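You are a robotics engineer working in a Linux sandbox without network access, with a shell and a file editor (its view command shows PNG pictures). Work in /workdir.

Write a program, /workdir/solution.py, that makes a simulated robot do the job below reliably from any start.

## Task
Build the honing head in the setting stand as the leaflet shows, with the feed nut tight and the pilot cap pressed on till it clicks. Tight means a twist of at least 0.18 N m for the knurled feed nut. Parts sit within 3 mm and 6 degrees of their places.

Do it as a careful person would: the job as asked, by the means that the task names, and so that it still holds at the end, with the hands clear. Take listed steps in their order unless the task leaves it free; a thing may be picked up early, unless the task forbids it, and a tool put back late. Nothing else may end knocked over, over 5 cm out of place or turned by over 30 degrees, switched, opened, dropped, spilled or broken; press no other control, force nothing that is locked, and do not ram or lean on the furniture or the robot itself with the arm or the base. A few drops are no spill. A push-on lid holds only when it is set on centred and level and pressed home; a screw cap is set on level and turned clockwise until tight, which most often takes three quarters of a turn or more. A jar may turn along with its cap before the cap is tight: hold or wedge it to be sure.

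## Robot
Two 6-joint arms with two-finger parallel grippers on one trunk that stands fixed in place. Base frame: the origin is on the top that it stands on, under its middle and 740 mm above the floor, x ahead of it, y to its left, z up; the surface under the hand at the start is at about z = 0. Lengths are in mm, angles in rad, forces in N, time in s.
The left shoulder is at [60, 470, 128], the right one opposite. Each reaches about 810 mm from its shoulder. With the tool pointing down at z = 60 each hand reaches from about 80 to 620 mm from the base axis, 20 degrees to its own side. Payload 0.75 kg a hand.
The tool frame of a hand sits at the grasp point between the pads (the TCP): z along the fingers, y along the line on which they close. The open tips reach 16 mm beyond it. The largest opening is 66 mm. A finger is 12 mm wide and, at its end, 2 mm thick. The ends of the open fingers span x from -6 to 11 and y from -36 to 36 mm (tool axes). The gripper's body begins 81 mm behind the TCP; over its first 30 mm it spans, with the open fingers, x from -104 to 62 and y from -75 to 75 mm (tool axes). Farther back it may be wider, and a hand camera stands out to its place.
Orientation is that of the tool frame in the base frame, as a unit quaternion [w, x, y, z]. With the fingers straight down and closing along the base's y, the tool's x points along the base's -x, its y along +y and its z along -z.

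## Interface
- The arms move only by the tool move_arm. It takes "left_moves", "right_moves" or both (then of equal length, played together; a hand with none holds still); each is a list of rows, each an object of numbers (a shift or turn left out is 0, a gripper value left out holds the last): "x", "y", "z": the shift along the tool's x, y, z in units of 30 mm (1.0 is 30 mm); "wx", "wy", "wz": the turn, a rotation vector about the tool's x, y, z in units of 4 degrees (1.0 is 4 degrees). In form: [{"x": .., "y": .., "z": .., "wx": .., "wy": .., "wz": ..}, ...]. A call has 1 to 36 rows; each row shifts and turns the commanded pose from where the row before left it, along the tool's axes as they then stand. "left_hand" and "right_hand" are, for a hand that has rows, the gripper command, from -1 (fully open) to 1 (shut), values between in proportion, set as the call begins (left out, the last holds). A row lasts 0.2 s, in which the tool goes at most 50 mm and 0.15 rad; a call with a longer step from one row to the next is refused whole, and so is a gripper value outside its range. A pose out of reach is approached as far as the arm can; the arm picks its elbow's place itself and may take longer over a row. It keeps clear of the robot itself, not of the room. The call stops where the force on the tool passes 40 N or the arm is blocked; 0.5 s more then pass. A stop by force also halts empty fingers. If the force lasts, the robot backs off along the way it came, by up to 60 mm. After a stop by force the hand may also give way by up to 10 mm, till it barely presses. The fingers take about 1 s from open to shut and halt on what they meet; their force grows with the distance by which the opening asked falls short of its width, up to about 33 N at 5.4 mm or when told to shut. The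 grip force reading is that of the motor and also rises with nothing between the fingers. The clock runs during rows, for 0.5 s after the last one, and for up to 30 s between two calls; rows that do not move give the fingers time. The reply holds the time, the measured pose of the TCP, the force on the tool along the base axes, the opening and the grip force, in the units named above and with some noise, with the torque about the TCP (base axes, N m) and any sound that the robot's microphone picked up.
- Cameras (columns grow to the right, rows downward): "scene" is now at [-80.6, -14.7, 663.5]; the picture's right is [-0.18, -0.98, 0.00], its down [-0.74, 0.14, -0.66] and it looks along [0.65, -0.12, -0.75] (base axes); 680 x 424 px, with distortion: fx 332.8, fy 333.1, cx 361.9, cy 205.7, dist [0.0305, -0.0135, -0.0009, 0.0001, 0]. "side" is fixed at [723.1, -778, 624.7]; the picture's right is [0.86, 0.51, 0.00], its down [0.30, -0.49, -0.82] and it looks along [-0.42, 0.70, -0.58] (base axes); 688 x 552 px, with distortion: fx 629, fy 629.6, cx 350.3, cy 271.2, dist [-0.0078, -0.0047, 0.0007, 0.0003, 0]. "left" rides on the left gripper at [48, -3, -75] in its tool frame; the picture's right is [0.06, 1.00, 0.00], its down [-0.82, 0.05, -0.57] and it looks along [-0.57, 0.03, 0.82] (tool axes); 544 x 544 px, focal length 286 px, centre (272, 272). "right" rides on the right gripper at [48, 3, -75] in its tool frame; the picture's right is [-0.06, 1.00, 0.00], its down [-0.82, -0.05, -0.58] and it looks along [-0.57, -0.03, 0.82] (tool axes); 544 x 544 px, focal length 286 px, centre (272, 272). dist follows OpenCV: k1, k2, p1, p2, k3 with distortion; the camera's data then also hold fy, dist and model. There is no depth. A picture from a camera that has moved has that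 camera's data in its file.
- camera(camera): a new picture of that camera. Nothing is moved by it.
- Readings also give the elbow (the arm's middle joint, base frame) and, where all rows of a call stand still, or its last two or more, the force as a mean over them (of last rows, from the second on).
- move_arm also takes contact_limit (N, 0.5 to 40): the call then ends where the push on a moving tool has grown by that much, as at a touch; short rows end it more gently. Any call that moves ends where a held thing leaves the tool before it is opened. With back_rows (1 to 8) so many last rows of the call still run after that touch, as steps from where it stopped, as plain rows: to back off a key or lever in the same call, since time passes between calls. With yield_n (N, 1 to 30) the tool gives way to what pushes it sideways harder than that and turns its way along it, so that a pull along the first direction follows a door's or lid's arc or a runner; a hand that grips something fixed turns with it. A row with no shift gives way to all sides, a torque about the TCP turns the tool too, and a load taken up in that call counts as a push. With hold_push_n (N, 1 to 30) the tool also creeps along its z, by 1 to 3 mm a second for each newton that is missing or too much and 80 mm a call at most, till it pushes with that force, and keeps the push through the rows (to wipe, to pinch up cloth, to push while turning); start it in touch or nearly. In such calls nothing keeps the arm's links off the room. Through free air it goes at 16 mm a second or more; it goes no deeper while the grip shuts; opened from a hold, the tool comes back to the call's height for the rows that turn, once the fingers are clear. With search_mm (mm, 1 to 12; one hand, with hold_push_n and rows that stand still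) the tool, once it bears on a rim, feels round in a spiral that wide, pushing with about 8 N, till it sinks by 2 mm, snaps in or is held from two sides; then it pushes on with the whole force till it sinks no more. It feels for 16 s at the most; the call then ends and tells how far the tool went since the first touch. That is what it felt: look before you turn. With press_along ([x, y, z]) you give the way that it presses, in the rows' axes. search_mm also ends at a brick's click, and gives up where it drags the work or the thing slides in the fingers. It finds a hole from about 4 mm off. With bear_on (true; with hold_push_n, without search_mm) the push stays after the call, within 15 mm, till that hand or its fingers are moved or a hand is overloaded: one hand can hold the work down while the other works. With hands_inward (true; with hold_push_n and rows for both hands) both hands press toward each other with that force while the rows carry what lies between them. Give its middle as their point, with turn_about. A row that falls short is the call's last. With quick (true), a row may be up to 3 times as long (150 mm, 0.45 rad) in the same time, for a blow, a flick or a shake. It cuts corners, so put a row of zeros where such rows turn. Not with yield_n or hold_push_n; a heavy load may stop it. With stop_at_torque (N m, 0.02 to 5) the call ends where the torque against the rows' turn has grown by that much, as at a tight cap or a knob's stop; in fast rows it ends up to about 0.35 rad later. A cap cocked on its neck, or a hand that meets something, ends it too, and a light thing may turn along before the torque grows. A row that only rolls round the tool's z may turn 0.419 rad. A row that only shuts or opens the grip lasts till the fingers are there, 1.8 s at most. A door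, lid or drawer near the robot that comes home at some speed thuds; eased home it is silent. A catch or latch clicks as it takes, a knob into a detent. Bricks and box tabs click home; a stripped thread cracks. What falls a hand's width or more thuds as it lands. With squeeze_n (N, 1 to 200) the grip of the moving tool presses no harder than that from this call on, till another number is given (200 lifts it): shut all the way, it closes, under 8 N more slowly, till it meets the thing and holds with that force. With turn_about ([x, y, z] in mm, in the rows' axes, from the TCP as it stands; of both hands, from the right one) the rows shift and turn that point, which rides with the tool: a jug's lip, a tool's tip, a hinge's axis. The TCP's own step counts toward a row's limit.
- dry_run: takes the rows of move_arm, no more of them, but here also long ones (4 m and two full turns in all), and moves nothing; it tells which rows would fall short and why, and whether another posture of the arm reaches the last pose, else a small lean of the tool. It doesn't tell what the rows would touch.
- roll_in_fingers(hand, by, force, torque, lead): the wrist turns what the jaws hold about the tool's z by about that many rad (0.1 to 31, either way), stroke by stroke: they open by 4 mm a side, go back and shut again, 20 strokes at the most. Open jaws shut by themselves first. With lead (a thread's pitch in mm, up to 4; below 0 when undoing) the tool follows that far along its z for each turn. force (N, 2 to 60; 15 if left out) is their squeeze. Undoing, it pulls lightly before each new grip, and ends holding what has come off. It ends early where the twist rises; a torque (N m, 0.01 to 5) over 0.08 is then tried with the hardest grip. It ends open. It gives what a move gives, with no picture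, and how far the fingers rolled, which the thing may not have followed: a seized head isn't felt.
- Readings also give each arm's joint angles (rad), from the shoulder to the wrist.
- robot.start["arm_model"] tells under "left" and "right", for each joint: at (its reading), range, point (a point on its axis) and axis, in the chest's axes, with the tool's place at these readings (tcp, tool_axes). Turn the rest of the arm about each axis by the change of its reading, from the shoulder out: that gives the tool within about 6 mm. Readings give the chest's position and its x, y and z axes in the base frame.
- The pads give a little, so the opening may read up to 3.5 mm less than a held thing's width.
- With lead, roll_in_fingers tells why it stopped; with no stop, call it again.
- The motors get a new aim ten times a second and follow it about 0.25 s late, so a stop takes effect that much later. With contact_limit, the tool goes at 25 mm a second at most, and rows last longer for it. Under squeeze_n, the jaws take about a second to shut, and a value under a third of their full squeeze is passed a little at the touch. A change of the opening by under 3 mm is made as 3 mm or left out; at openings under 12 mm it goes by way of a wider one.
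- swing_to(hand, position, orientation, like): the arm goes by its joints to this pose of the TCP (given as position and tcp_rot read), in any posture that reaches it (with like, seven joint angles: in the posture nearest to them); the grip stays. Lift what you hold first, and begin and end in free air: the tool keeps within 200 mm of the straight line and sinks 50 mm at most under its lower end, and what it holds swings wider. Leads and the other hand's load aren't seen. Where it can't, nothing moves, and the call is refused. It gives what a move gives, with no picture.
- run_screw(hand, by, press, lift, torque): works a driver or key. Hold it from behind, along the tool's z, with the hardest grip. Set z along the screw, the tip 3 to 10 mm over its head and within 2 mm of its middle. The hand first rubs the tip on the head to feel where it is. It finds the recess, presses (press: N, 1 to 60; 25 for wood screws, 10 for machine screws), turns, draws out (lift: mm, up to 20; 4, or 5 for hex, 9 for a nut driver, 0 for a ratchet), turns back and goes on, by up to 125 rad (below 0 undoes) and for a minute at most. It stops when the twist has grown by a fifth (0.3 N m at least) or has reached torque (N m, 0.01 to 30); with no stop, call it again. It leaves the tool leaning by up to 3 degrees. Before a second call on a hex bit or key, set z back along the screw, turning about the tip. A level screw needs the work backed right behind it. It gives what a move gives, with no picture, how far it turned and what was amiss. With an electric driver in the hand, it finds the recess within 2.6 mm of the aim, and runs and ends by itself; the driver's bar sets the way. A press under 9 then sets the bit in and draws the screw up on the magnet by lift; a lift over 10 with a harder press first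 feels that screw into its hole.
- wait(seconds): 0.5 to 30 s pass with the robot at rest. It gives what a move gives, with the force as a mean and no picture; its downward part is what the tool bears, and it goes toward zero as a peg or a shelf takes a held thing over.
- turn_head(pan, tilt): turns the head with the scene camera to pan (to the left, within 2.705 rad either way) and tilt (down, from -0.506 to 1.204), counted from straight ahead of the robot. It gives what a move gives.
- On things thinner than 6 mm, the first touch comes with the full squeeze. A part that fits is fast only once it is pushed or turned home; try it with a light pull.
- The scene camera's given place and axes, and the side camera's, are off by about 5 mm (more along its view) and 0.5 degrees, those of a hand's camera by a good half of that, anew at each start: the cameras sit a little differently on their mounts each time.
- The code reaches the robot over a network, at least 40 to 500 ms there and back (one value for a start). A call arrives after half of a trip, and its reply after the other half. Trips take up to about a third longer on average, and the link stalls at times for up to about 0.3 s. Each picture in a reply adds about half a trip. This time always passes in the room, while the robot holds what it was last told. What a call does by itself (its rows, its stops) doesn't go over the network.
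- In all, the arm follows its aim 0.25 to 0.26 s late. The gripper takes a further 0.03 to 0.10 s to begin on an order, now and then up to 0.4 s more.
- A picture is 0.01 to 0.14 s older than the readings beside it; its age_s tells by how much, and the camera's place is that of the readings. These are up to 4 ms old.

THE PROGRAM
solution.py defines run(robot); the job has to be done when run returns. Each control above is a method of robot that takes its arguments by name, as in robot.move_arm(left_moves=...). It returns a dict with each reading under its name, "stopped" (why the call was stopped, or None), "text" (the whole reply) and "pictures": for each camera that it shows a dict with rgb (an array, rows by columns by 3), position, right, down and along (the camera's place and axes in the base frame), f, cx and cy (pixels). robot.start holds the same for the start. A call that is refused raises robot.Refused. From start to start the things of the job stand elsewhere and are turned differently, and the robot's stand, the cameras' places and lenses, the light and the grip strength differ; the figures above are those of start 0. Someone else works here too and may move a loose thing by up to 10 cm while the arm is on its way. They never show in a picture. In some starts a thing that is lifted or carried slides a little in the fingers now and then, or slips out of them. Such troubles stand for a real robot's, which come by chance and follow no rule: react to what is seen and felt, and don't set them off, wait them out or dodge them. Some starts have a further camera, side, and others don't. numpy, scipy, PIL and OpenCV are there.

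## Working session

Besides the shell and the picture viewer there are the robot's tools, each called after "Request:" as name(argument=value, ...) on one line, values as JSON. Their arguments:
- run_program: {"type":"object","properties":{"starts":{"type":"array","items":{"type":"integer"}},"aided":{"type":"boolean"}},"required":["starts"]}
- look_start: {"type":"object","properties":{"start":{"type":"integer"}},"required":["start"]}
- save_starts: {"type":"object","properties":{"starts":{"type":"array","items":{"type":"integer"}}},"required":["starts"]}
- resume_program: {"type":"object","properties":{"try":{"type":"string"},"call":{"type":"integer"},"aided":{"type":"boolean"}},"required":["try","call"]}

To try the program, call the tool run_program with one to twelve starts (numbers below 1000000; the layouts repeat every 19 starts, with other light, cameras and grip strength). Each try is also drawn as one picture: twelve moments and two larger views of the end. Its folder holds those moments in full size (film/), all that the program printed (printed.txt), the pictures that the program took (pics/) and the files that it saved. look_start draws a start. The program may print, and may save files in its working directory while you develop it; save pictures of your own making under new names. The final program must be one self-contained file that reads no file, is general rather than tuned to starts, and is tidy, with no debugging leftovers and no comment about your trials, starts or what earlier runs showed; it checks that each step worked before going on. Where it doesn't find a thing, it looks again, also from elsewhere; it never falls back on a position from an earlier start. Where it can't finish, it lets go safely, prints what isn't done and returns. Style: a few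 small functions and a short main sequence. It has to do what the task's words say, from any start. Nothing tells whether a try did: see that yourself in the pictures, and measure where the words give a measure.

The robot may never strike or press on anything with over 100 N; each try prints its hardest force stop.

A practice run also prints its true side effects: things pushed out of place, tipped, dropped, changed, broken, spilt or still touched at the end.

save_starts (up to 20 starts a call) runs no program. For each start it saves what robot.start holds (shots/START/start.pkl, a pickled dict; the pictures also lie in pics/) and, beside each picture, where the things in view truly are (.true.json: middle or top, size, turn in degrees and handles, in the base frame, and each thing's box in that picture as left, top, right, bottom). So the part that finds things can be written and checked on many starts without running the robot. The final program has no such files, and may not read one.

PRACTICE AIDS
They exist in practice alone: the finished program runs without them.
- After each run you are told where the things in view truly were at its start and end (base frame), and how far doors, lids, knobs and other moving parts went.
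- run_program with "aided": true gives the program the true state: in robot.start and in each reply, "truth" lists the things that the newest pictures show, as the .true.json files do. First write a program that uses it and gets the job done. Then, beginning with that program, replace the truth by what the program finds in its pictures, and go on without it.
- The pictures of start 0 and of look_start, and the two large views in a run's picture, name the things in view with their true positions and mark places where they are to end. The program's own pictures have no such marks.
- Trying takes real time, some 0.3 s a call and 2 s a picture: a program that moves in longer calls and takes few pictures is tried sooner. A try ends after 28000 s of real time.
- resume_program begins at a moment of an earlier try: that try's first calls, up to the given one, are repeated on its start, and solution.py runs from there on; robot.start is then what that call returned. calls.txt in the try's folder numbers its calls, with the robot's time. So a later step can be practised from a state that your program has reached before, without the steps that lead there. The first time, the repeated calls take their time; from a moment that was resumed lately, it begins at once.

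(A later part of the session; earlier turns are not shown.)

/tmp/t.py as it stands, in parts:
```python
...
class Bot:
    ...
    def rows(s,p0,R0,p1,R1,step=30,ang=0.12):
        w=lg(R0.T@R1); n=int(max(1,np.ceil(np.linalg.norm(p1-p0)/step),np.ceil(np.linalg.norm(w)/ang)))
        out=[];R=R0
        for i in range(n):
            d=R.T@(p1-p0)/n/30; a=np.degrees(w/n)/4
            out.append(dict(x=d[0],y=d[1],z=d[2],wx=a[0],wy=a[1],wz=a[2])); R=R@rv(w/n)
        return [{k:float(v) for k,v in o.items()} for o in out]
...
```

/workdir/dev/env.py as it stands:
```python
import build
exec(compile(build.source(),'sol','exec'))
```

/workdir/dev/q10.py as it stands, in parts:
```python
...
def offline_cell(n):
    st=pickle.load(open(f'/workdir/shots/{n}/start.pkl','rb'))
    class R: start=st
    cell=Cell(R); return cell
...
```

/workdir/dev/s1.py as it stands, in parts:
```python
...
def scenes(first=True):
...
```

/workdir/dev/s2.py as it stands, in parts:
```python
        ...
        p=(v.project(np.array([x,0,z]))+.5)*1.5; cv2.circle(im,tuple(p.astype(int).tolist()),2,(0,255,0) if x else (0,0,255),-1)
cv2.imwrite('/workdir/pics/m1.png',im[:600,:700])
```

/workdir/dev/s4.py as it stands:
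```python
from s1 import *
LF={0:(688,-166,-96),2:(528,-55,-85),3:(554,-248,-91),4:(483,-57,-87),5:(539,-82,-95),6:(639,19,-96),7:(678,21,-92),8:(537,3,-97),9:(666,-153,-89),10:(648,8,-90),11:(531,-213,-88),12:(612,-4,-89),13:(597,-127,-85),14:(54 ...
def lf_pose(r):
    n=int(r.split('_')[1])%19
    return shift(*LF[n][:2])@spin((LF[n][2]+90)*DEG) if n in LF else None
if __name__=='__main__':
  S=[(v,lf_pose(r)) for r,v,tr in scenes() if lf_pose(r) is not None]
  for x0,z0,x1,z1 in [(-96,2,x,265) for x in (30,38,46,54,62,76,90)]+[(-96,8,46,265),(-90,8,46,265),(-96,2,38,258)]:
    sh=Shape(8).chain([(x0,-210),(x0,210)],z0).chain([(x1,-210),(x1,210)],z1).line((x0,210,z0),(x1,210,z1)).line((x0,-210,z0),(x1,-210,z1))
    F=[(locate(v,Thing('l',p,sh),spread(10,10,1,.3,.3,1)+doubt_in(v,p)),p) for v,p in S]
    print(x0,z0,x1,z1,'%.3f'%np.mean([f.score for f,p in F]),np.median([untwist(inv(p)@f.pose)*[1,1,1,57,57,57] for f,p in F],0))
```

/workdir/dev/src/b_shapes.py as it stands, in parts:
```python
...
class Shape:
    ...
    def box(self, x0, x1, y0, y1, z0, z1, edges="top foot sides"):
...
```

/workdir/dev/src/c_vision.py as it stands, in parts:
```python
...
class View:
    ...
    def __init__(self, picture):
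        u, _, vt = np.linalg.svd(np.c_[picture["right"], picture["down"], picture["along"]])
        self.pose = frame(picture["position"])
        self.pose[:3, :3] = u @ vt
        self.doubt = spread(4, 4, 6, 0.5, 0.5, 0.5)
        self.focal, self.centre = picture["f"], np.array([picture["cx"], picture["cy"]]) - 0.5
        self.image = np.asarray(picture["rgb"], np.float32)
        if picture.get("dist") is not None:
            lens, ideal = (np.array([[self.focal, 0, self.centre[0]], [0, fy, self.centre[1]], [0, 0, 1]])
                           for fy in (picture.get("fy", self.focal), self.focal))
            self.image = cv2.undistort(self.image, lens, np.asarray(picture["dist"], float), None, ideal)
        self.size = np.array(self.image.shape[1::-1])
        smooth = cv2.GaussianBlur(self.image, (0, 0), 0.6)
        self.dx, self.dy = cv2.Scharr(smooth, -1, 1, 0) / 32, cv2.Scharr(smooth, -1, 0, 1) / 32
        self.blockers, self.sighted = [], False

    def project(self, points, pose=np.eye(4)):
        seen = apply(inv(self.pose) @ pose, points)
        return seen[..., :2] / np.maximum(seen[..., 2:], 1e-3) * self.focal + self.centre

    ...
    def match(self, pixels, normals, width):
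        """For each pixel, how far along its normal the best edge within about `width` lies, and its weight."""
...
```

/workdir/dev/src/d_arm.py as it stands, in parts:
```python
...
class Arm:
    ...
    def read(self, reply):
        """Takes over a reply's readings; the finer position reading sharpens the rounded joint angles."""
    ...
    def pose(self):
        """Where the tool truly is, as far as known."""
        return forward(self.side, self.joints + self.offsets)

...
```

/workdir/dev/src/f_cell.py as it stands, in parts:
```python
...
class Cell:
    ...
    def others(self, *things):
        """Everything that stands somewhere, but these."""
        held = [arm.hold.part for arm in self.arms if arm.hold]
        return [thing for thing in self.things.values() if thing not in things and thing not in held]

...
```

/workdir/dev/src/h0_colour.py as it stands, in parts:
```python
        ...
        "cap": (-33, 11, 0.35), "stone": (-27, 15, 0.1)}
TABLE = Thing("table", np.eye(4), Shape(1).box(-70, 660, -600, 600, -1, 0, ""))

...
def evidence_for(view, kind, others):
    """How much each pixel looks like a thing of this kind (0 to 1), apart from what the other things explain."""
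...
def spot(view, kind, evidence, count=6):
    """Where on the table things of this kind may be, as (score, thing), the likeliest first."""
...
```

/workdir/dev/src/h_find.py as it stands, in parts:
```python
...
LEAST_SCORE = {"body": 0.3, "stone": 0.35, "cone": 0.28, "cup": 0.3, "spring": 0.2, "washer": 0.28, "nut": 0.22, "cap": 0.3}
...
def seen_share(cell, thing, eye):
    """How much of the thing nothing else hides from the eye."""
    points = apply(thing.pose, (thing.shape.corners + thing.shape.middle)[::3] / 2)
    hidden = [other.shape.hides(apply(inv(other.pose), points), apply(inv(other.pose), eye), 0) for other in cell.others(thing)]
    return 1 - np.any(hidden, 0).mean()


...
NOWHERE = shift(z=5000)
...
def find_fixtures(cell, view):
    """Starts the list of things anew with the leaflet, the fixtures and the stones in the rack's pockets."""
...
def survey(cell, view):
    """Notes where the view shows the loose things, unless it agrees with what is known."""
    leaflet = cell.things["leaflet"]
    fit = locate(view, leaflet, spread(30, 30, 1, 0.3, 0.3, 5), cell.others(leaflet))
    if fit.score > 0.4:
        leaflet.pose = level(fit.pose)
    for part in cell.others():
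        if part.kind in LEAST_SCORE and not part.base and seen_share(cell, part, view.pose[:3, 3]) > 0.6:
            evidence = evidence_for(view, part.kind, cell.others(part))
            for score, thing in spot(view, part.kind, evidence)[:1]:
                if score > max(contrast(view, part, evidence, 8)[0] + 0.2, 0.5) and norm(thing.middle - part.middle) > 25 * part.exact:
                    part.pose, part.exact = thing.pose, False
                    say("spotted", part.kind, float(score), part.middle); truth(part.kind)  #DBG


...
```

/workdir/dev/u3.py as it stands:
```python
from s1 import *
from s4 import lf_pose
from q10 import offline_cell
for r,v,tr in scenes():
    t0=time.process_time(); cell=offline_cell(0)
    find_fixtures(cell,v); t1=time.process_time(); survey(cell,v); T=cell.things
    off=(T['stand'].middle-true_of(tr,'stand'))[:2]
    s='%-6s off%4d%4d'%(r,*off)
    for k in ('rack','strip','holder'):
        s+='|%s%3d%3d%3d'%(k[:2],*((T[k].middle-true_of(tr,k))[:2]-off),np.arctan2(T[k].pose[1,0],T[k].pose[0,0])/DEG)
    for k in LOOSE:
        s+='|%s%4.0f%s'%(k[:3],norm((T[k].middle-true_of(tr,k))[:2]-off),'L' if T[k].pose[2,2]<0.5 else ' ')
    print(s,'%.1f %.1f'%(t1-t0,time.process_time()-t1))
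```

```bash
cd /workdir/dev; python3 - <<'E'
import re
p='src/h_find.py'; s=open(p).read()
s=s.replace("if part.kind in LEAST_SCORE and not part.base and seen_share(cell, part, view.pose[:3, 3]) > 0.6:","if part.pose is NOWHERE or part.kind in LEAST_SCORE and not part.base and seen_share(cell, part, view.pose[:3, 3]) > 0.6:")
open(p,'w').write(s)
E
cat s1.py | head -40; cat q10.py | head -50; export OMP_NUM_THREADS=1; python3 u3.py
```

```text
from logs import *
RUNS=['21_0']+['22_%d'%s for s in (14,5,10,4,17,1,11,13,16)]+['23_%d'%s for s in (21,22,25,26,27,28,31,34,37,19)]
def scenes(first=True):
    import os
    if not os.path.exists('scenes.pkl'):
        out=[]
        for r in RUNS:
            L=load(r); ids=[x[1] for x in L if x[0]=='pic' and x[2]=='scene']
            for i in (ids[:3] if r.startswith('23') else ids[:1]):
                out.append((r,i,[x for x in L if x[0]=='pic' and x[1]==i],[x[2] for x in L if x[0]=='true' and x[1]==i][0]))
        pickle.dump(out,open('scenes.pkl','wb'))
    for r,i,L,tr in pickle.load(open('scenes.pkl','rb')):
        if not first or not r.startswith('23') or i==3: yield r,view_of(L,i),tr
def true_of(tr,k):
    st=[t['centre'] for t in tr if 'stone' in t['name']]; rack=np.mean(st,0)*[1,1,0]
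    if k=='rack': return rack+(0,0,13)
    if k=='stand': return rack+(30,-240,22)
    if k=='holder': return np.array([rack[0]+110,rack[1]-40,16])
    if k=='strip':
        w=[t['centre'] for t in tr if 'washer' in t['name']][0]; return np.array([rack[0]+110,rack[1]-480,12])
    t=[t for t in tr if k in t['name']]
    return np.array(t[0]['centre']) if t else np.full(3,np.nan)
def locate_leaflet(v,others):
    guesses=[shift(x,y) for x in (400,480,560,640,720) for y in (-300,-150,0,150,300)]
    return locate(v,Thing('leaflet',guesses[0]),spread(35,70,1,0.3,0.3,7)+0*v.doubt,others,guesses,samples=6)
if __name__=='__main__':
  from s4 import lf_pose
  import env; env.EW=float(sys.argv[1])
  for r,v,tr in scenes():
    t0=time.process_time()
    others=[Thing('robot',np.eye(4))]; f=locate_leaflet(v,others); lf=Thing('leaflet',f.pose); others.append(lf)
    s='%-6s lf %.2f %s'%(r,f.score,'%3d'%norm((lf.pose-(lf.pose if lf_pose(r) is None else lf_pose(r)))[:2,3]))
    for k in ('stand','rack','strip','holder','cap','spring','cone','washer','cup','body','nut'):
        c=spot(v,k,others); c=c[:1]+[x for x in c[1:] if norm(x[1].middle-c[0][1].middle)>35]; e=norm((c[0][1].middle-true_of(tr,k))[:2]) if c else 999
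        s+='|%s%3d/%2d %2d%s'%(k[:2],100*c[0][0] if c else 0,100*c[1][0] if len(c)>1 else 0,e,'L' if c and c[0][1].pose[2,2]<0.5 else '*' if c and c[0][1].pose[0,0]<0.99 else ' ')
        if c: others.append(c[0][1])
        if k=='rack': others+=[Thing('stone',c[0][1].pose@shift(0,y,6)@spin(np.pi)) for y in POCKETS]
    print(s,'%.1f'%(time.process_time()-t0))
from env import *
import json
def offline_cell(n):
    st=pickle.load(open(f'/workdir/shots/{n}/start.pkl','rb'))
    class R: start=st
    cell=Cell(R); return cell
exec(open('truthcell.py').read())
def all_truth(n):
    import glob
    out=[]
    for f in glob.glob(f'/workdir/shots/{n}/pics/*.true.json'):
        for t in json.load(open(f))['things']:
            if not any(o['name']==t['name'] and o['centre']==t['centre'] for o in out): out.append(t)
    return out
if __name__=='__main__':
  for n in (0,6,1,11,17,3,2,16):
    cell=offline_cell(n); tr=all_truth(n); T=cell.things
    rack=np.mean([t['centre'] for t in tr if 'stone' in t['name']],0)*[1,1,0]
    T['rack']=Thing('rack',shift(*rack)); T['stand']=Thing('stand',shift(rack[0]+30,rack[1]-240)); T['holder']=Thing('holder',shift(rack[0]+110,100))
    for t in tr:
        if 'leaflet' in t['name']: T['leaflet']=Thing('leaflet',true_pose(t,'leaflet'))
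    T['body']=Thing('body',T['stand'].pose@shift(z=16))
    S=[Thing('stone',T['rack'].pose@shift(0,y,6)@spin(np.pi)) for y in POCKETS]
    for i,s in enumerate(S): T['stone %d'%i]=s
    job=Job(T['body'],[spin(a)@shift(17.6,0,32.5) for a in QUARTERS],95,53.5,12)
    t0=time.process_time(); print('layout',n,rack)
    for s in S:
        row=[best_grasp(cell,s,job.only([seat])) for seat in job.seats]
        print('  ',['%4.1f %s w%d %3d'%(c,a.side[0],g.width,np.degrees(np.arccos(-g.tool[2,2]))) if a else '      -      ' for c,a,g in row])
    print('  cpu',time.process_time()-t0)
21_0   off  -2   3|ra  0 -1  0|st  1  2  0|ho  7-11  0|cap   1 |spr   4 |con  17L|was  20 |cup   2 |bod   4 |nut   4  1.2 0.9
22_14  off  -8  -1|ra  1  3  0|st  0 -4  0|ho 12 -9  0|cap   4 |spr   5 |con   4 |was   8 |cup   2 |bod   1L|nut   2  1.1 0.7
22_5   off  -7   7|ra  0  0  0|st  0  2  0|ho  9-10  0|cap   2L|spr   1 |con  13 |was   5 |cup   3 |bod   5 |nut   4  1.2 0.9
22_10  off  -6  -2|ra  0  1  0|st  2 -1  0|ho 10 -9  0|cap   3L|spr   2L|con  24L|was  10 |cup   1 |bod   4 |nut   3  1.1 0.9
22_4   off  -6   0|ra  0 -2  0|st  0  3  0|ho  8-11  0|cap   2L|spr   3L|con   3 |was  15 |cup   1 |bod   2 |nut   5  1.1 0.9
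22_17  off   2   0|ra  2 -1  0|st -1  0  0|ho 11-12  0|cap   3L|spr   0 |con   3 |was  13 |cup   2 |bod   3 |nut   2  1.2 1.0
22_1   off   5   3|ra  0  1  0|st  3 -1  0|ho 10 -9  0|cap   3L|spr   6 |con   5 |was  22 |cup   4 |bod 358 |nut   0  1.2 1.0
22_11  off   0  14|ra  0  4  0|st  1 -2  0|ho 12 -6  0|cap   2 |spr   1L|con   4 |was  18 |cup   4 |bod   3 |nut   2  1.3 1.0
22_13  off   6  -5|ra -1  0  0|st  3 -3  0|ho 10 -9  1|cap   1L|spr   1 |con   4 |was  13 |cup   2 |bod   2 |nut   3  1.2 1.0
22_16  off  -6   5|ra  3 -1  0|st -3  2  0|ho 10-13  0|cap   0L|spr   2L|con   3 |was   8 |cup   2 |bod   6 |nut   2  1.2 0.9
23_21  off   3   3|ra  2  2  0|st  0 -1  0|ho 13 -9  0|cap   2 |spr   2 |con   1 |was  16 |cup   2 |bod   4 |nut   2  1.3 1.0
23_22  off   2   0|ra  2  0  0|st -1 -1  0|ho 13-10  0|cap   3L|spr   2 |con   2 |was  19 |cup   2 |bod   3 |nut   2  1.3 1.1
23_25  off   3   2|ra  1  1  0|st  1 -2  0|ho 12-10  0|cap   3L|spr   5L|con   4 |was  22 |cup   3 |bod   2 |nut   3  1.2 1.0
23_26  off -14   1|ra  2  0  0|st -1  0  0|ho 10-11  0|cap   2L|spr   2L|con   1 |was  19 |cup   1 |bod   3 |nut   2  1.4 1.1
23_27  off -10   4|ra  1  1  0|st  0  1  0|ho 10-10  0|cap   2L|spr   1L|con   2 |was  14 |cup   2 |bod   1 |nut   3  1.4 1.1
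23_28  off   1   3|ra  4 -1 -1|st -4  2  0|ho 12-12  0|cap   7L|spr   3 |con   9L|was  12 |cup   2 |bod 388L|nut   5  1.4 1.1
23_31  off  -4  -6|ra  0  0  0|st  2 -3  0|ho  8-10  0|cap   3L|spr   2L|con   1 |was  13 |cup   3 |bod   1 |nut   2  1.3 1.1
23_34  off   2   4|ra -2  2  0|st  5 -3  0|ho 10 -7  1|cap 168 |spr   7 |con   2 |was  13 |cup   9 |bod   2 |nut   8  1.3 0.9
23_37  off  -6   0|ra  1 -1  0|st  0  2  0|ho  9-12  0|cap   1L|spr   0 |con   3 |was  12 |cup   2 |bod   2 |nut   2  1.3 1.0
23_19  off   0   4|ra  2  0  0|st-517521  0|ho 11-10  0|cap   3L|spr   1 |con  21L|was  17 |cup   1 |bod   0 |nut   3  1.3 1.0
```

```bash
cd /workdir/dev; cat > u5.py <<'E'
from s1 import *
from q10 import offline_cell
want=dict(a.split(':') for a in sys.argv[1:]); rows=[]
for r,v,tr in scenes():
    if r not in want: continue
    k=want[r]; cell=offline_cell(0); find_fixtures(cell,v); survey(cell,v); T=cell.things
    oth=cell.others(T[k]) if k in LOOSE else [T[x] for x in ('robot','leaflet','stand','rack')]
    ev=evidence_for(v,k,oth); c=spot(v,k,ev)
    im=np.clip(v.image,0,255).astype(np.uint8).copy(); e=np.dstack([(255*ev).astype(np.uint8)]*3)
    for s,t in c:
        p=v.project(t.middle).astype(int); print(r,k,'%.2f'%s,t.middle,t.pose[2,2])
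        cv2.putText(e,'%.2f'%s,tuple(p),0,0.4,(255,60,60),1)
    rows.append(np.hstack([im,e]))
W=max(x.shape[1] for x in rows)
cv2.imwrite('/workdir/pics/m1.png',np.vstack([np.pad(x,((0,0),(0,W-x.shape[1]),(0,0))) for x in rows])[...,::-1])
E
export OMP_NUM_THREADS=1; python3 u5.py 22_1:body 23_28:body 23_19:strip
```

```text
22_1 body 0.77 [-72.34 344.04  78.  ] 1.0
22_1 body 0.73 [-87.04 197.78  78.  ] 1.0
22_1 body 0.65 [207.42 134.72  21.  ] 6.123233995736766e-17
22_1 body 0.50 [ 155.26 -478.49   21.  ] 6.123233995736766e-17
22_1 body 0.47 [ 128.61 -398.55   78.  ] 1.0
22_1 body 0.44 [  72.83 -377.12   21.  ] 6.123233995736766e-17
23_28 body 1.05 [-64.19 107.41  21.  ] 6.123233995736766e-17
23_28 body 0.98 [272.43 -70.98  78.  ] 1.0
23_28 body 0.75 [-66.53 -76.01  21.  ] 6.123233995736766e-17
23_28 body 0.73 [ -58.79 -254.63   78.  ] 1.0
23_28 body 0.72 [ -58.19 -248.68   78.  ] 1.0
23_28 body 0.72 [ -59.01 -323.04   78.  ] 1.0
23_19 strip 1.13 [-67.73 185.77  12.  ] 1.0
23_19 strip 0.78 [576.81 280.6   12.  ] 1.0
23_19 strip 0.76 [ -67.21 -304.19   12.  ] 1.0
23_19 strip 0.69 [ -67.07 -166.7    12.  ] 1.0
23_19 strip 0.52 [451.59 121.13  12.  ] 1.0
23_19 strip 0.48 [ 270.21 -172.37   12.  ] 1.0
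```

View /workdir/pics/m1.png

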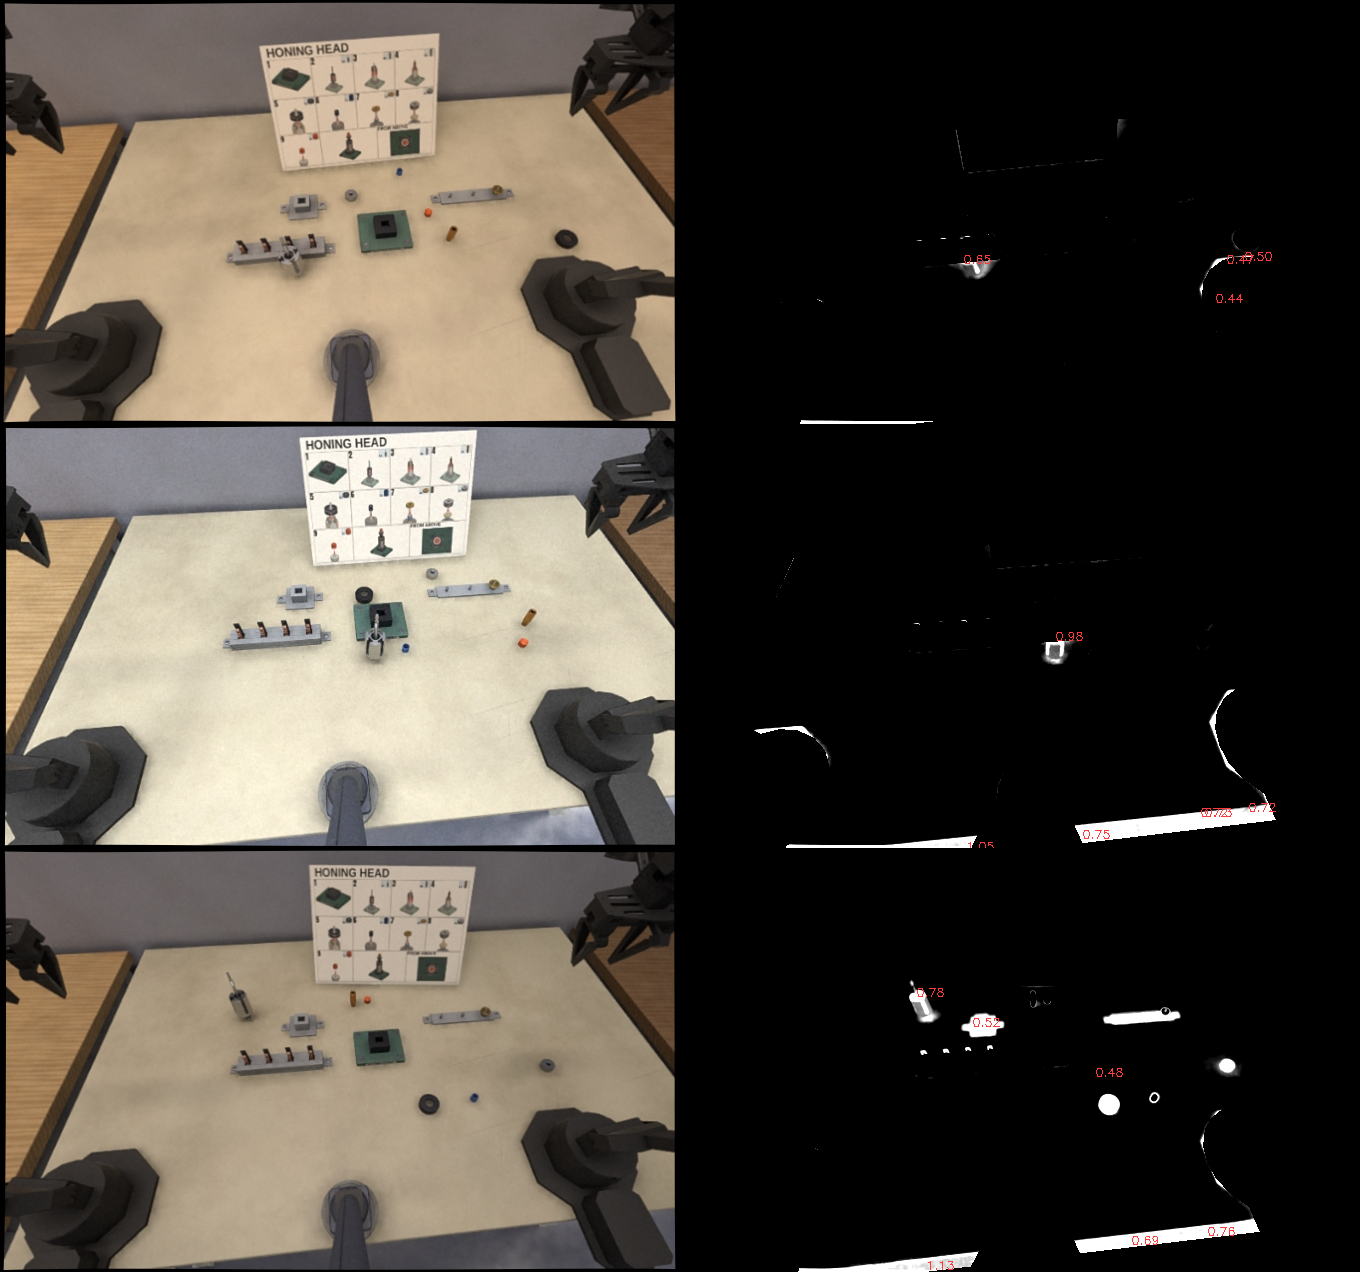

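```bash
cd /workdir/dev; python3 - <<'E'
p='src/c_vision.py'; s=open(p).read()
s=s.replace("""            self.image = cv2.undistort(self.image, lens, np.asarray(picture["dist"], float), None, ideal)
        self.size = np.array(self.image.shape[1::-1])
""","""            maps = cv2.initUndistortRectifyMap(lens, np.asarray(picture["dist"], float), None, ideal, self.size, cv2.CV_32FC1)
            self.image = cv2.remap(self.image, *maps, cv2.INTER_LINEAR, borderMode=cv2.BORDER_REPLICATE)
""")
s=s.replace("""        self.image = np.asarray(picture["rgb"], np.float32)
""","""        self.image, self.size = np.asarray(picture["rgb"], np.float32), np.array(np.shape(picture["rgb"])[1::-1])
""")
open(p,'w').write(s)
p='src/h0_colour.py'; s=open(p).read()
s=s.replace("box(-70, 660,","box(-5, 660,").replace("count=6","count=9")
open(p,'w').write(s)
E
export OMP_NUM_THREADS=1; python3 u3.py; cat ../layouts.txt | cut -c1-260 | head -40
```

```text
21_0   off  -2   3|ra  0 -1  0|st  1  2  0|ho  7-11  0|cap   1 |spr   4 |con  17L|was  20 |cup   2 |bod   4 |nut   4  1.6 1.4
22_14  off  -8  -1|ra  1  3  0|st  0 -4  0|ho 12 -9  0|cap   4 |spr   5 |con   4 |was   8 |cup   2 |bod   1L|nut   2  1.2 0.7
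22_5   off  -7   7|ra  0  0  0|st  0  2  0|ho  9-10  0|cap   2L|spr   1 |con  13 |was   5 |cup   3 |bod   5 |nut   4  1.6 1.3
22_10  off  -6  -2|ra  0  1  0|st  2 -1  0|ho 10 -9  0|cap   3L|spr   2L|con  24L|was   7 |cup   1 |bod   4 |nut   3  1.2 1.3
22_4   off  -6   0|ra  0 -2  0|st  0  3  0|ho  8-11  0|cap   2L|spr   3L|con   3 |was  15 |cup   1 |bod   2 |nut   5  1.5 1.5
22_17  off   2   0|ra  2 -1  0|st -1  0  0|ho 11-12  0|cap   3L|spr   0 |con   3 |was  13 |cup   2 |bod   3 |nut   2  1.6 1.4
22_1   off   5   3|ra  0  1  0|st  3 -1  0|ho 10 -9  0|cap   3L|spr   6 |con   5 |was  22 |cup   4 |bod  26L|nut   0  1.3 1.1
22_11  off   0  14|ra  0  4  0|st  1 -2  0|ho 12 -6  0|cap   2 |spr   1L|con   4 |was  18 |cup   4 |bod   3 |nut   2  1.5 1.3
22_13  off   6  -5|ra -1  0  0|st  3 -3  0|ho 10 -9  1|cap   1L|spr   1 |con   4 |was  13 |cup   2 |bod   2 |nut   3  1.5 1.5
22_16  off  -6   5|ra  3 -1  0|st -3  2  0|ho 10-13  0|cap   0L|spr   2L|con   3 |was   8 |cup   2 |bod   6 |nut   2  1.6 1.3
23_21  off   3   3|ra  2  2  0|st  0 -1  0|ho 13 -9  0|cap   2 |spr   2 |con   1 |was  16 |cup   2 |bod   4 |nut   2  1.4 1.5
23_22  off   2   0|ra  2  0  0|st -1 -1  0|ho 13-10  0|cap   3L|spr   2 |con   2 |was  19 |cup   2 |bod   2 |nut   2  1.6 1.6
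23_25  off   3   2|ra  1  1  0|st  1 -2  0|ho 12-10  0|cap   3L|spr   5L|con   4 |was  22 |cup   3 |bod   2 |nut   3  1.3 1.3
23_26  off -14   1|ra  2  0  0|st -1  0  0|ho 10-11  0|cap   2L|spr   2L|con   1 |was  19 |cup   1 |bod   3 |nut   2  1.5 1.4
23_27  off -10   4|ra  1  1  0|st  0  1  0|ho 10-10  0|cap   2L|spr   1L|con   2 |was  14 |cup   2 |bod   1 |nut   3  1.2 1.3
23_28  off   1   3|ra  4 -1 -1|st -4  2  0|ho 12-12  0|cap   7L|spr   3 |con   9L|was  12 |cup   2 |bod   5 |nut   5  1.4 1.2
23_31  off  -4  -6|ra  0  0  0|st  2 -3  0|ho  8-10  0|cap   3L|spr   2L|con   1 |was  13 |cup   3 |bod   1 |nut   2  1.5 1.4
23_34  off   2   4|ra -2  2  0|st  5 -3  0|ho 10 -7  1|cap 168 |spr   7 |con   2 |was  13 |cup   9 |bod   2 |nut   8  1.5 1.1
23_37  off  -6   0|ra  1 -1  0|st  0  2  0|ho  9-12  0|cap   1L|spr   0 |con   3 |was  12 |cup   2 |bod   2 |nut   2  1.3 1.2
23_19  off   0   4|ra  2  0  0|st  0  0  0|ho 11-10  0|cap   3L|spr   1 |con  21L|was  17 |cup   1 |bod   0 |nut   3  1.5 0.9
--- 0 ['scene', 'right', 'left', 'side'] [342.0, 86.3, 221.8] [322.7, -143.8, 263.8] [-0.183, 0.846] [-0.0, -0.2, 127.9] (424, 680, 3) 332.8 [-80.6 -14.7 663.5] (544, 544, 3) 285.7
    expander cone [523.0, -49.0, 25.0] [17.0, 17.0, 50.0] -18.0 0
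    feed spring [207.0, -298.0, 9.0] [16.0, 16.0, 18.0] 45.0 0
    head body [505.0, 241.0, 78.0] [42.0, 42.0, 156.0] 127.0 0
    honing stone [340.0, 65.0, 37.0] [12.0, 12.0, 62.0] 180.0 0
    honing stone [340.0, 115.0, 37.0] [12.0, 12.0, 62.0] 180.0 0
    honing stone [340.0, 165.0, 37.0] [12.0, 12.0, 62.0] 180.0 0
    honing stone [340.0, 215.0, 37.0] [12.0, 12.0, 62.0] 180.0 0
    knurled feed nut [275.0, -502.0, 7.0] [32.0, 32.0, 14.0] 81.0 0
    leaflet [688.0, -166.0, 133.0] [420.0, 193.0, 265.0] -96.0 0
    pilot cap [533.0, -90.0, 9.0] [18.0, 18.0, 18.0] 147.0 0
    retaining cup [201.0, -192.0, 8.0] [45.0, 45.0, 16.0] 164.0 0
    thrust washer [450.0, -400.0, 21.0] [26.0, 26.0, 6.0] -90.0 0
--- 1 ['scene', 'right', 'left', 'side'] [396.6, 468.6, 276.7] [324.0, -416.2, 282.9] [-0.236, 0.937] [0.1, -0.0, 128.0] (424, 680, 3) 312.1 [-86.6 -17.6 656.4] (544, 544, 3) 285.7
    expander cone [235.0, -248.0, 25.0] [17.0, 17.0, 50.0] 168.0 0
    feed spring [443.0, -166.0, 9.0] [16.0, 16.0, 18.0] -167.0 0
    head body [193.0, 107.0, 78.0] [42.0, 42.0, 156.0] 30.0 0
    honing stone [240.0, 65.0, 37.0] [12.0, 12.0, 62.0] 180.0 0
    honing stone [240.0, 115.0, 37.0] [12.0, 12.0, 62.0] 180.0 0
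    honing stone [240.0, 165.0, 37.0] [12.0, 12.0, 62.0] 180.0 0
    honing stone [240.0, 215.0, 37.0] [12.0, 12.0, 62.0] 180.0 0
    knurled feed nut [380.0, -31.0, 7.0] [32.0, 32.0, 14.0] 164.0 0
    pilot cap [308.0, -214.0, 9.0] [18.0, 18.0, 18.0] -18.0 0
    retaining cup [203.0, -517.0, 8.0] [45.0, 45.0, 16.0] -85.0 0
    thrust washer [350.0, -400.0, 21.0] [26.0, 26.0, 6.0] -90.0 0
--- 2 ['scene', 'right', 'left', 'side'] [349.3, 45.0, 220.8] [347.4, -231.8, 223.1] [-0.148, 1.065] [0.1, -0.2, 128.0] (424, 680, 3) 316.4 [-93.5 -10.  647.4] (544, 544, 3) 285.7
    expander cone [78.0, -70.0, 25.0] [17.0, 17.0, 50.0] -31.0 0
    feed spring [225.0, -166.0, 9.0] [16.0, 16.0, 18.0] 53.0 0
    head body [126.0, 300.0, 78.0] [42.0, 42.0, 156.0] -11.0 0
    honing stone [190.0, 115.0, 37.0] [12.0, 12.0, 62.0] 180.0 0
    honing stone [190.0, 165.0, 37.0] [12.0, 12.0, 62.0] 180.0 0
    honing stone [190.0, 215.0, 37.0] [12.0, 12.0, 62.0] 180.0 0
    honing stone [190.0, 265.0, 37.0] [12.0, 12.0, 62.0] 180.0 0
    knurled feed nut [357.0, -282.0, 7.0] [32.0, 32.0, 14.0] -20.0 0
    leaflet [528.0, -55.0, 133.0] [420.0, 193.0, 265.0] -85.0 0
    pilot cap [4.0, -237.0, 9.0] [18.0, 18.0, 18.0] 8.0 0
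    retaining cup [188.0, -344.0, 8.0] [45.0, 45.0, 16.0] -163.0 0
    thrust washer [300.0, -350.0, 21.0] [26.0, 26.0, 6.0] -90.0 0
--- 3 ['scene', 'right', 'left', 'side'] [394.0, 469.2, 201.9] [342.6, -453.2, 313.0] [-0.36, 1.066] [-0.0, -0.1, 128.1] (424, 680, 3) 352.7 [-97.2 -23.7 647.2] (544, 544, 3) 285.7
    expander cone [198.0, -90.0, 25.0] [17.0, 17.0, 50.0] 9.0 0
```

```bash
cd /workdir/dev; python3 - <<'E'
import re
rows={}
for l in open('../layouts.txt'):
    if l.startswith('---'): n=int(l.split()[1]); rows[n]={}
    else:
        m=re.match(r'\s+(.*?) \[(.*?)\] \[.*\] (\S+) (\S+)',l); rows[n][m[1].split()[-1]]=[int(float(x)) for x in m[2].split(',')]
for n,r in rows.items(): print(n,' '.join('%s%s'%(k[:3],str(tuple(r[k])).replace(' ','')) for k in ('body','cone','cup','spring','washer','nut','cap') if k in r))
E
sed -i 's/box(-5, 660,/box(-25, 660,/' src/h0_colour.py; export OMP_NUM_THREADS=1; python3 u3.py | cut -c1-140 | awk '{print $0}' | grep -E "22_1 |23_28|23_19|23_34"; cat u4.py
```

```text
0 bod(505,241,78) con(523,-49,25) cup(201,-192,8) spr(207,-298,9) was(450,-400,21) nut(275,-502,7) cap(533,-90,9)
1 bod(193,107,78) con(235,-248,25) cup(203,-517,8) spr(443,-166,9) was(350,-400,21) nut(380,-31,7) cap(308,-214,9)
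2 bod(126,300,78) con(78,-70,25) cup(188,-344,8) spr(225,-166,9) was(300,-350,21) nut(357,-282,7) cap(4,-237,9)
3 bod(315,79,78) con(198,-90,25) cup(309,-52,8) spr(185,-411,9) was(350,-450,21) nut(192,-148,7) cap(285,-461,9)
4 bod(96,-14,78) con(49,-351,25) cup(292,27,8) spr(161,-79,9) was(300,-350,21) nut(233,-373,7) cap(154,-150,9)
5 bod(307,-78,78) con(366,-74,25) cup(101,-150,8) spr(364,-35,9) was(301,-290,16) nut(41,-217,7) cap(372,-196,9)
6 bod(200,168,78) con(361,-22,25) cup(326,-194,8) spr(469,-240,9) was(400,-400,21) nut(256,-269,7) cap(349,-487,9)
7 bod(242,136,78) con(303,-224,25) cup(168,-127,8) spr(383,-8,9) was(450,-400,21) nut(165,-362,7) cap(486,-133,9)
8 bod(131,72,78) con(292,-113,25) cup(89,-117,8) spr(78,-188,9) was(300,-350,21) nut(-11,-86,7) cap(381,-220,9)
9 bod(278,-75,78) con(336,-444,25) cup(452,-70,8) spr(288,-148,9) was(450,-400,21) nut(510,-255,7) cap(280,-418,9)
10 bod(362,154,78) con(384,-285,31) cup(124,-44,8) spr(413,-192,9) was(403,-368,9) nut(491,-415,7) cap(195,-304,9)
11 bod(76,-140,78) con(188,-328,25) cup(339,-28,8) spr(196,-170,9) was(300,-400,21) nut(212,-255,7) cap(150,-152,9)
12 bod(58,144,78) con(432,-122,25) cup(66,-274,8) spr(324,-206,9) was(348,-345,17) nut(429,-251,7) cap(234,-255,9)
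13 bod(90,32,78) con(321,-28,25) cup(389,-103,8) spr(201,-43,9) was(351,-352,15) nut(365,-177,7) cap(259,-183,9)
14 bod(463,124,21) con(232,-229,25) cup(300,-61,8) spr(209,-306,9) was(304,-255,9) nut(368,-159,7) cap(103,-309,9)
15 bod(245,-125,78) con(152,-78,25) cup(525,-250,8) spr(178,-363,9) was(296,-328,9) nut(427,-192,7) cap(306,-149,9)
16 bod(433,20,78) con(268,-346,25) cup(243,-151,8) spr(178,-56,9) was(353,-334,16) nut(207,-242,7) cap(398,-227,9)
17 bod(313,-173,78) con(84,-5,25) cup(154,-228,8) spr(197,-410,9) was(250,-400,21) nut(37,-147,7) cap(301,-358,9)
18 bod(285,-12,78) con(260,46,25) cup(66,-165,8) spr(325,-137,9) was(300,-350,21) nut(348,-52,7) cap(220,-285,9)
22_1   off   5   3|ra  0  1  0|st  3 -1  0|ho 10 -9  0|cap   3L|spr   6 |con   5 |was  22 |cup   4 |bod  26L|nut   0  1.2 1.1
23_28  off   1   3|ra  4 -1 -1|st -4  2  0|ho 12-12  0|cap   7L|spr   3 |con   9L|was  12 |cup   2 |bod   8 |nut   5  1.4 1.2
23_34  off   2   4|ra -2  2  0|st  5 -3  0|ho 10 -7  1|cap 168 |spr   7 |con   2 |was  13 |cup   9 |bod   2 |nut   8  1.5 1.1
23_19  off   0   4|ra  2  0  0|st  0  0  0|ho 11-10  0|cap   3L|spr   1 |con  21L|was  17 |cup   1 |bod   0 |nut   3  1.4 0.9
from logs import *
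from q10 import offline_cell
import re,os,env
if not os.path.exists('exams.pkl'):
    out=[]
    for r in ['21_0']+['22_%d'%s for s in (5,10,17,1,11,13,16,14,4)]:
        L=load(r); lines=open(folder(r)+'/log.txt').read().split('\n'); n={}
        for i,l in enumerate(lines):
            if l.startswith('examined'):
                k=l.split()[1]; n[k]=n.get(k,0)+1
                if n[k]>3 or r=='22_4' and k=='spring': continue
                ids=sorted({int(re.search(r'#(\d+)',x).group(1)) for x in lines[i-2:i] if 'fit #' in x})
                if len(ids)<2: continue
                f=[x for x in L if x[0]=='fit' and x[1]==ids[0] and x[2][0]==k][0]
                tr=[x[2] for x in L if x[0]=='true' and x[1] in ids]
                out.append((r,k,[x for x in L if x[0]=='pic' and x[1] in ids],f[2],f[4],l,[t for tt in tr for t in tt if k in t['name']][:1]))
    pickle.dump(out,open('exams.pkl','wb'))
def exam_cases(kinds):
    for r,k,P,part,others,line,tr in pickle.load(open('exams.pkl','rb')):
        if k not in kinds: continue
        views=[view_of(P,p[1]) for p in P]; cell=offline_cell(0)
        cell.things={(o[0] if o[0]!='stone' else 'stone%d'%i):Thing(*o) for i,o in enumerate(others)}
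        for v in views:
            v.doubt=spread(.8,.8,.8,.2,.2,.2); v.blockers=[Thing('fingers',v.tool,fingers_shape(round(v.opening,1)))]
        for f in FIXTURES:
            t=cell.things[f]; t.exact=True
            if f in('strip','holder'):
                fit=max((locate(v,t,spread(10,10,.5,.2,.2,2),cell.others(t),samples=20) for v in views),key=lambda f:f.score*(f.count>80))
                if fit.score>0.4 and fit.count>80: t.pose=level(fit.pose)
        p=cell.things[k]=Thing(*part)
        yield r,k,cell,p,views,line,tr
if __name__=='__main__':
  ims=[]
  for r,k,cell,p,views,line,tr in exam_cases(sys.argv[2:]):
    p.pose=shift(*p.middle[:2]+RANDOM.normal(0,7,2))
    DBG['echo']=False; got=[]
    env.say_stances=lambda part,st: got.append(max(st,key=lambda s:s.score)) if st else None
    if sys.argv[1]=='neg': p.pose=shift(*(55*np.array([np.cos(a:=RANDOM.uniform(0,7)),np.sin(a)])))@p.pose; cell.things['real']=Thing(k,shift(*map(float,line.split('[')[1].split(']')[0].split()))@shift(*-p.shape.middle))
    t0=time.process_time(); ok=measure(cell,p,views,[])
    print('%-5s %-6s %d'%(r,k,ok),' '.join('%.2f(e%.2f c%.2f)'%(s.score,s.detail[:2].mean(),s.detail[2:].mean()) for s in got).ljust(56),p.middle.round(1),'tilt %.0f'%(np.arccos(min(1,p.pose[2,2]))/DEG),[(t['centre'],t['tilt']) for t in tr],'%.1fs'%(time.process_time()-t0))
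    if ok: ims.append(overlay(views[1],[p],cell.others(p),200,label=r))
  if ims: sheet(ims[:40],8,'/workdir/pics/m_%s.png'%sys.argv[1])
```

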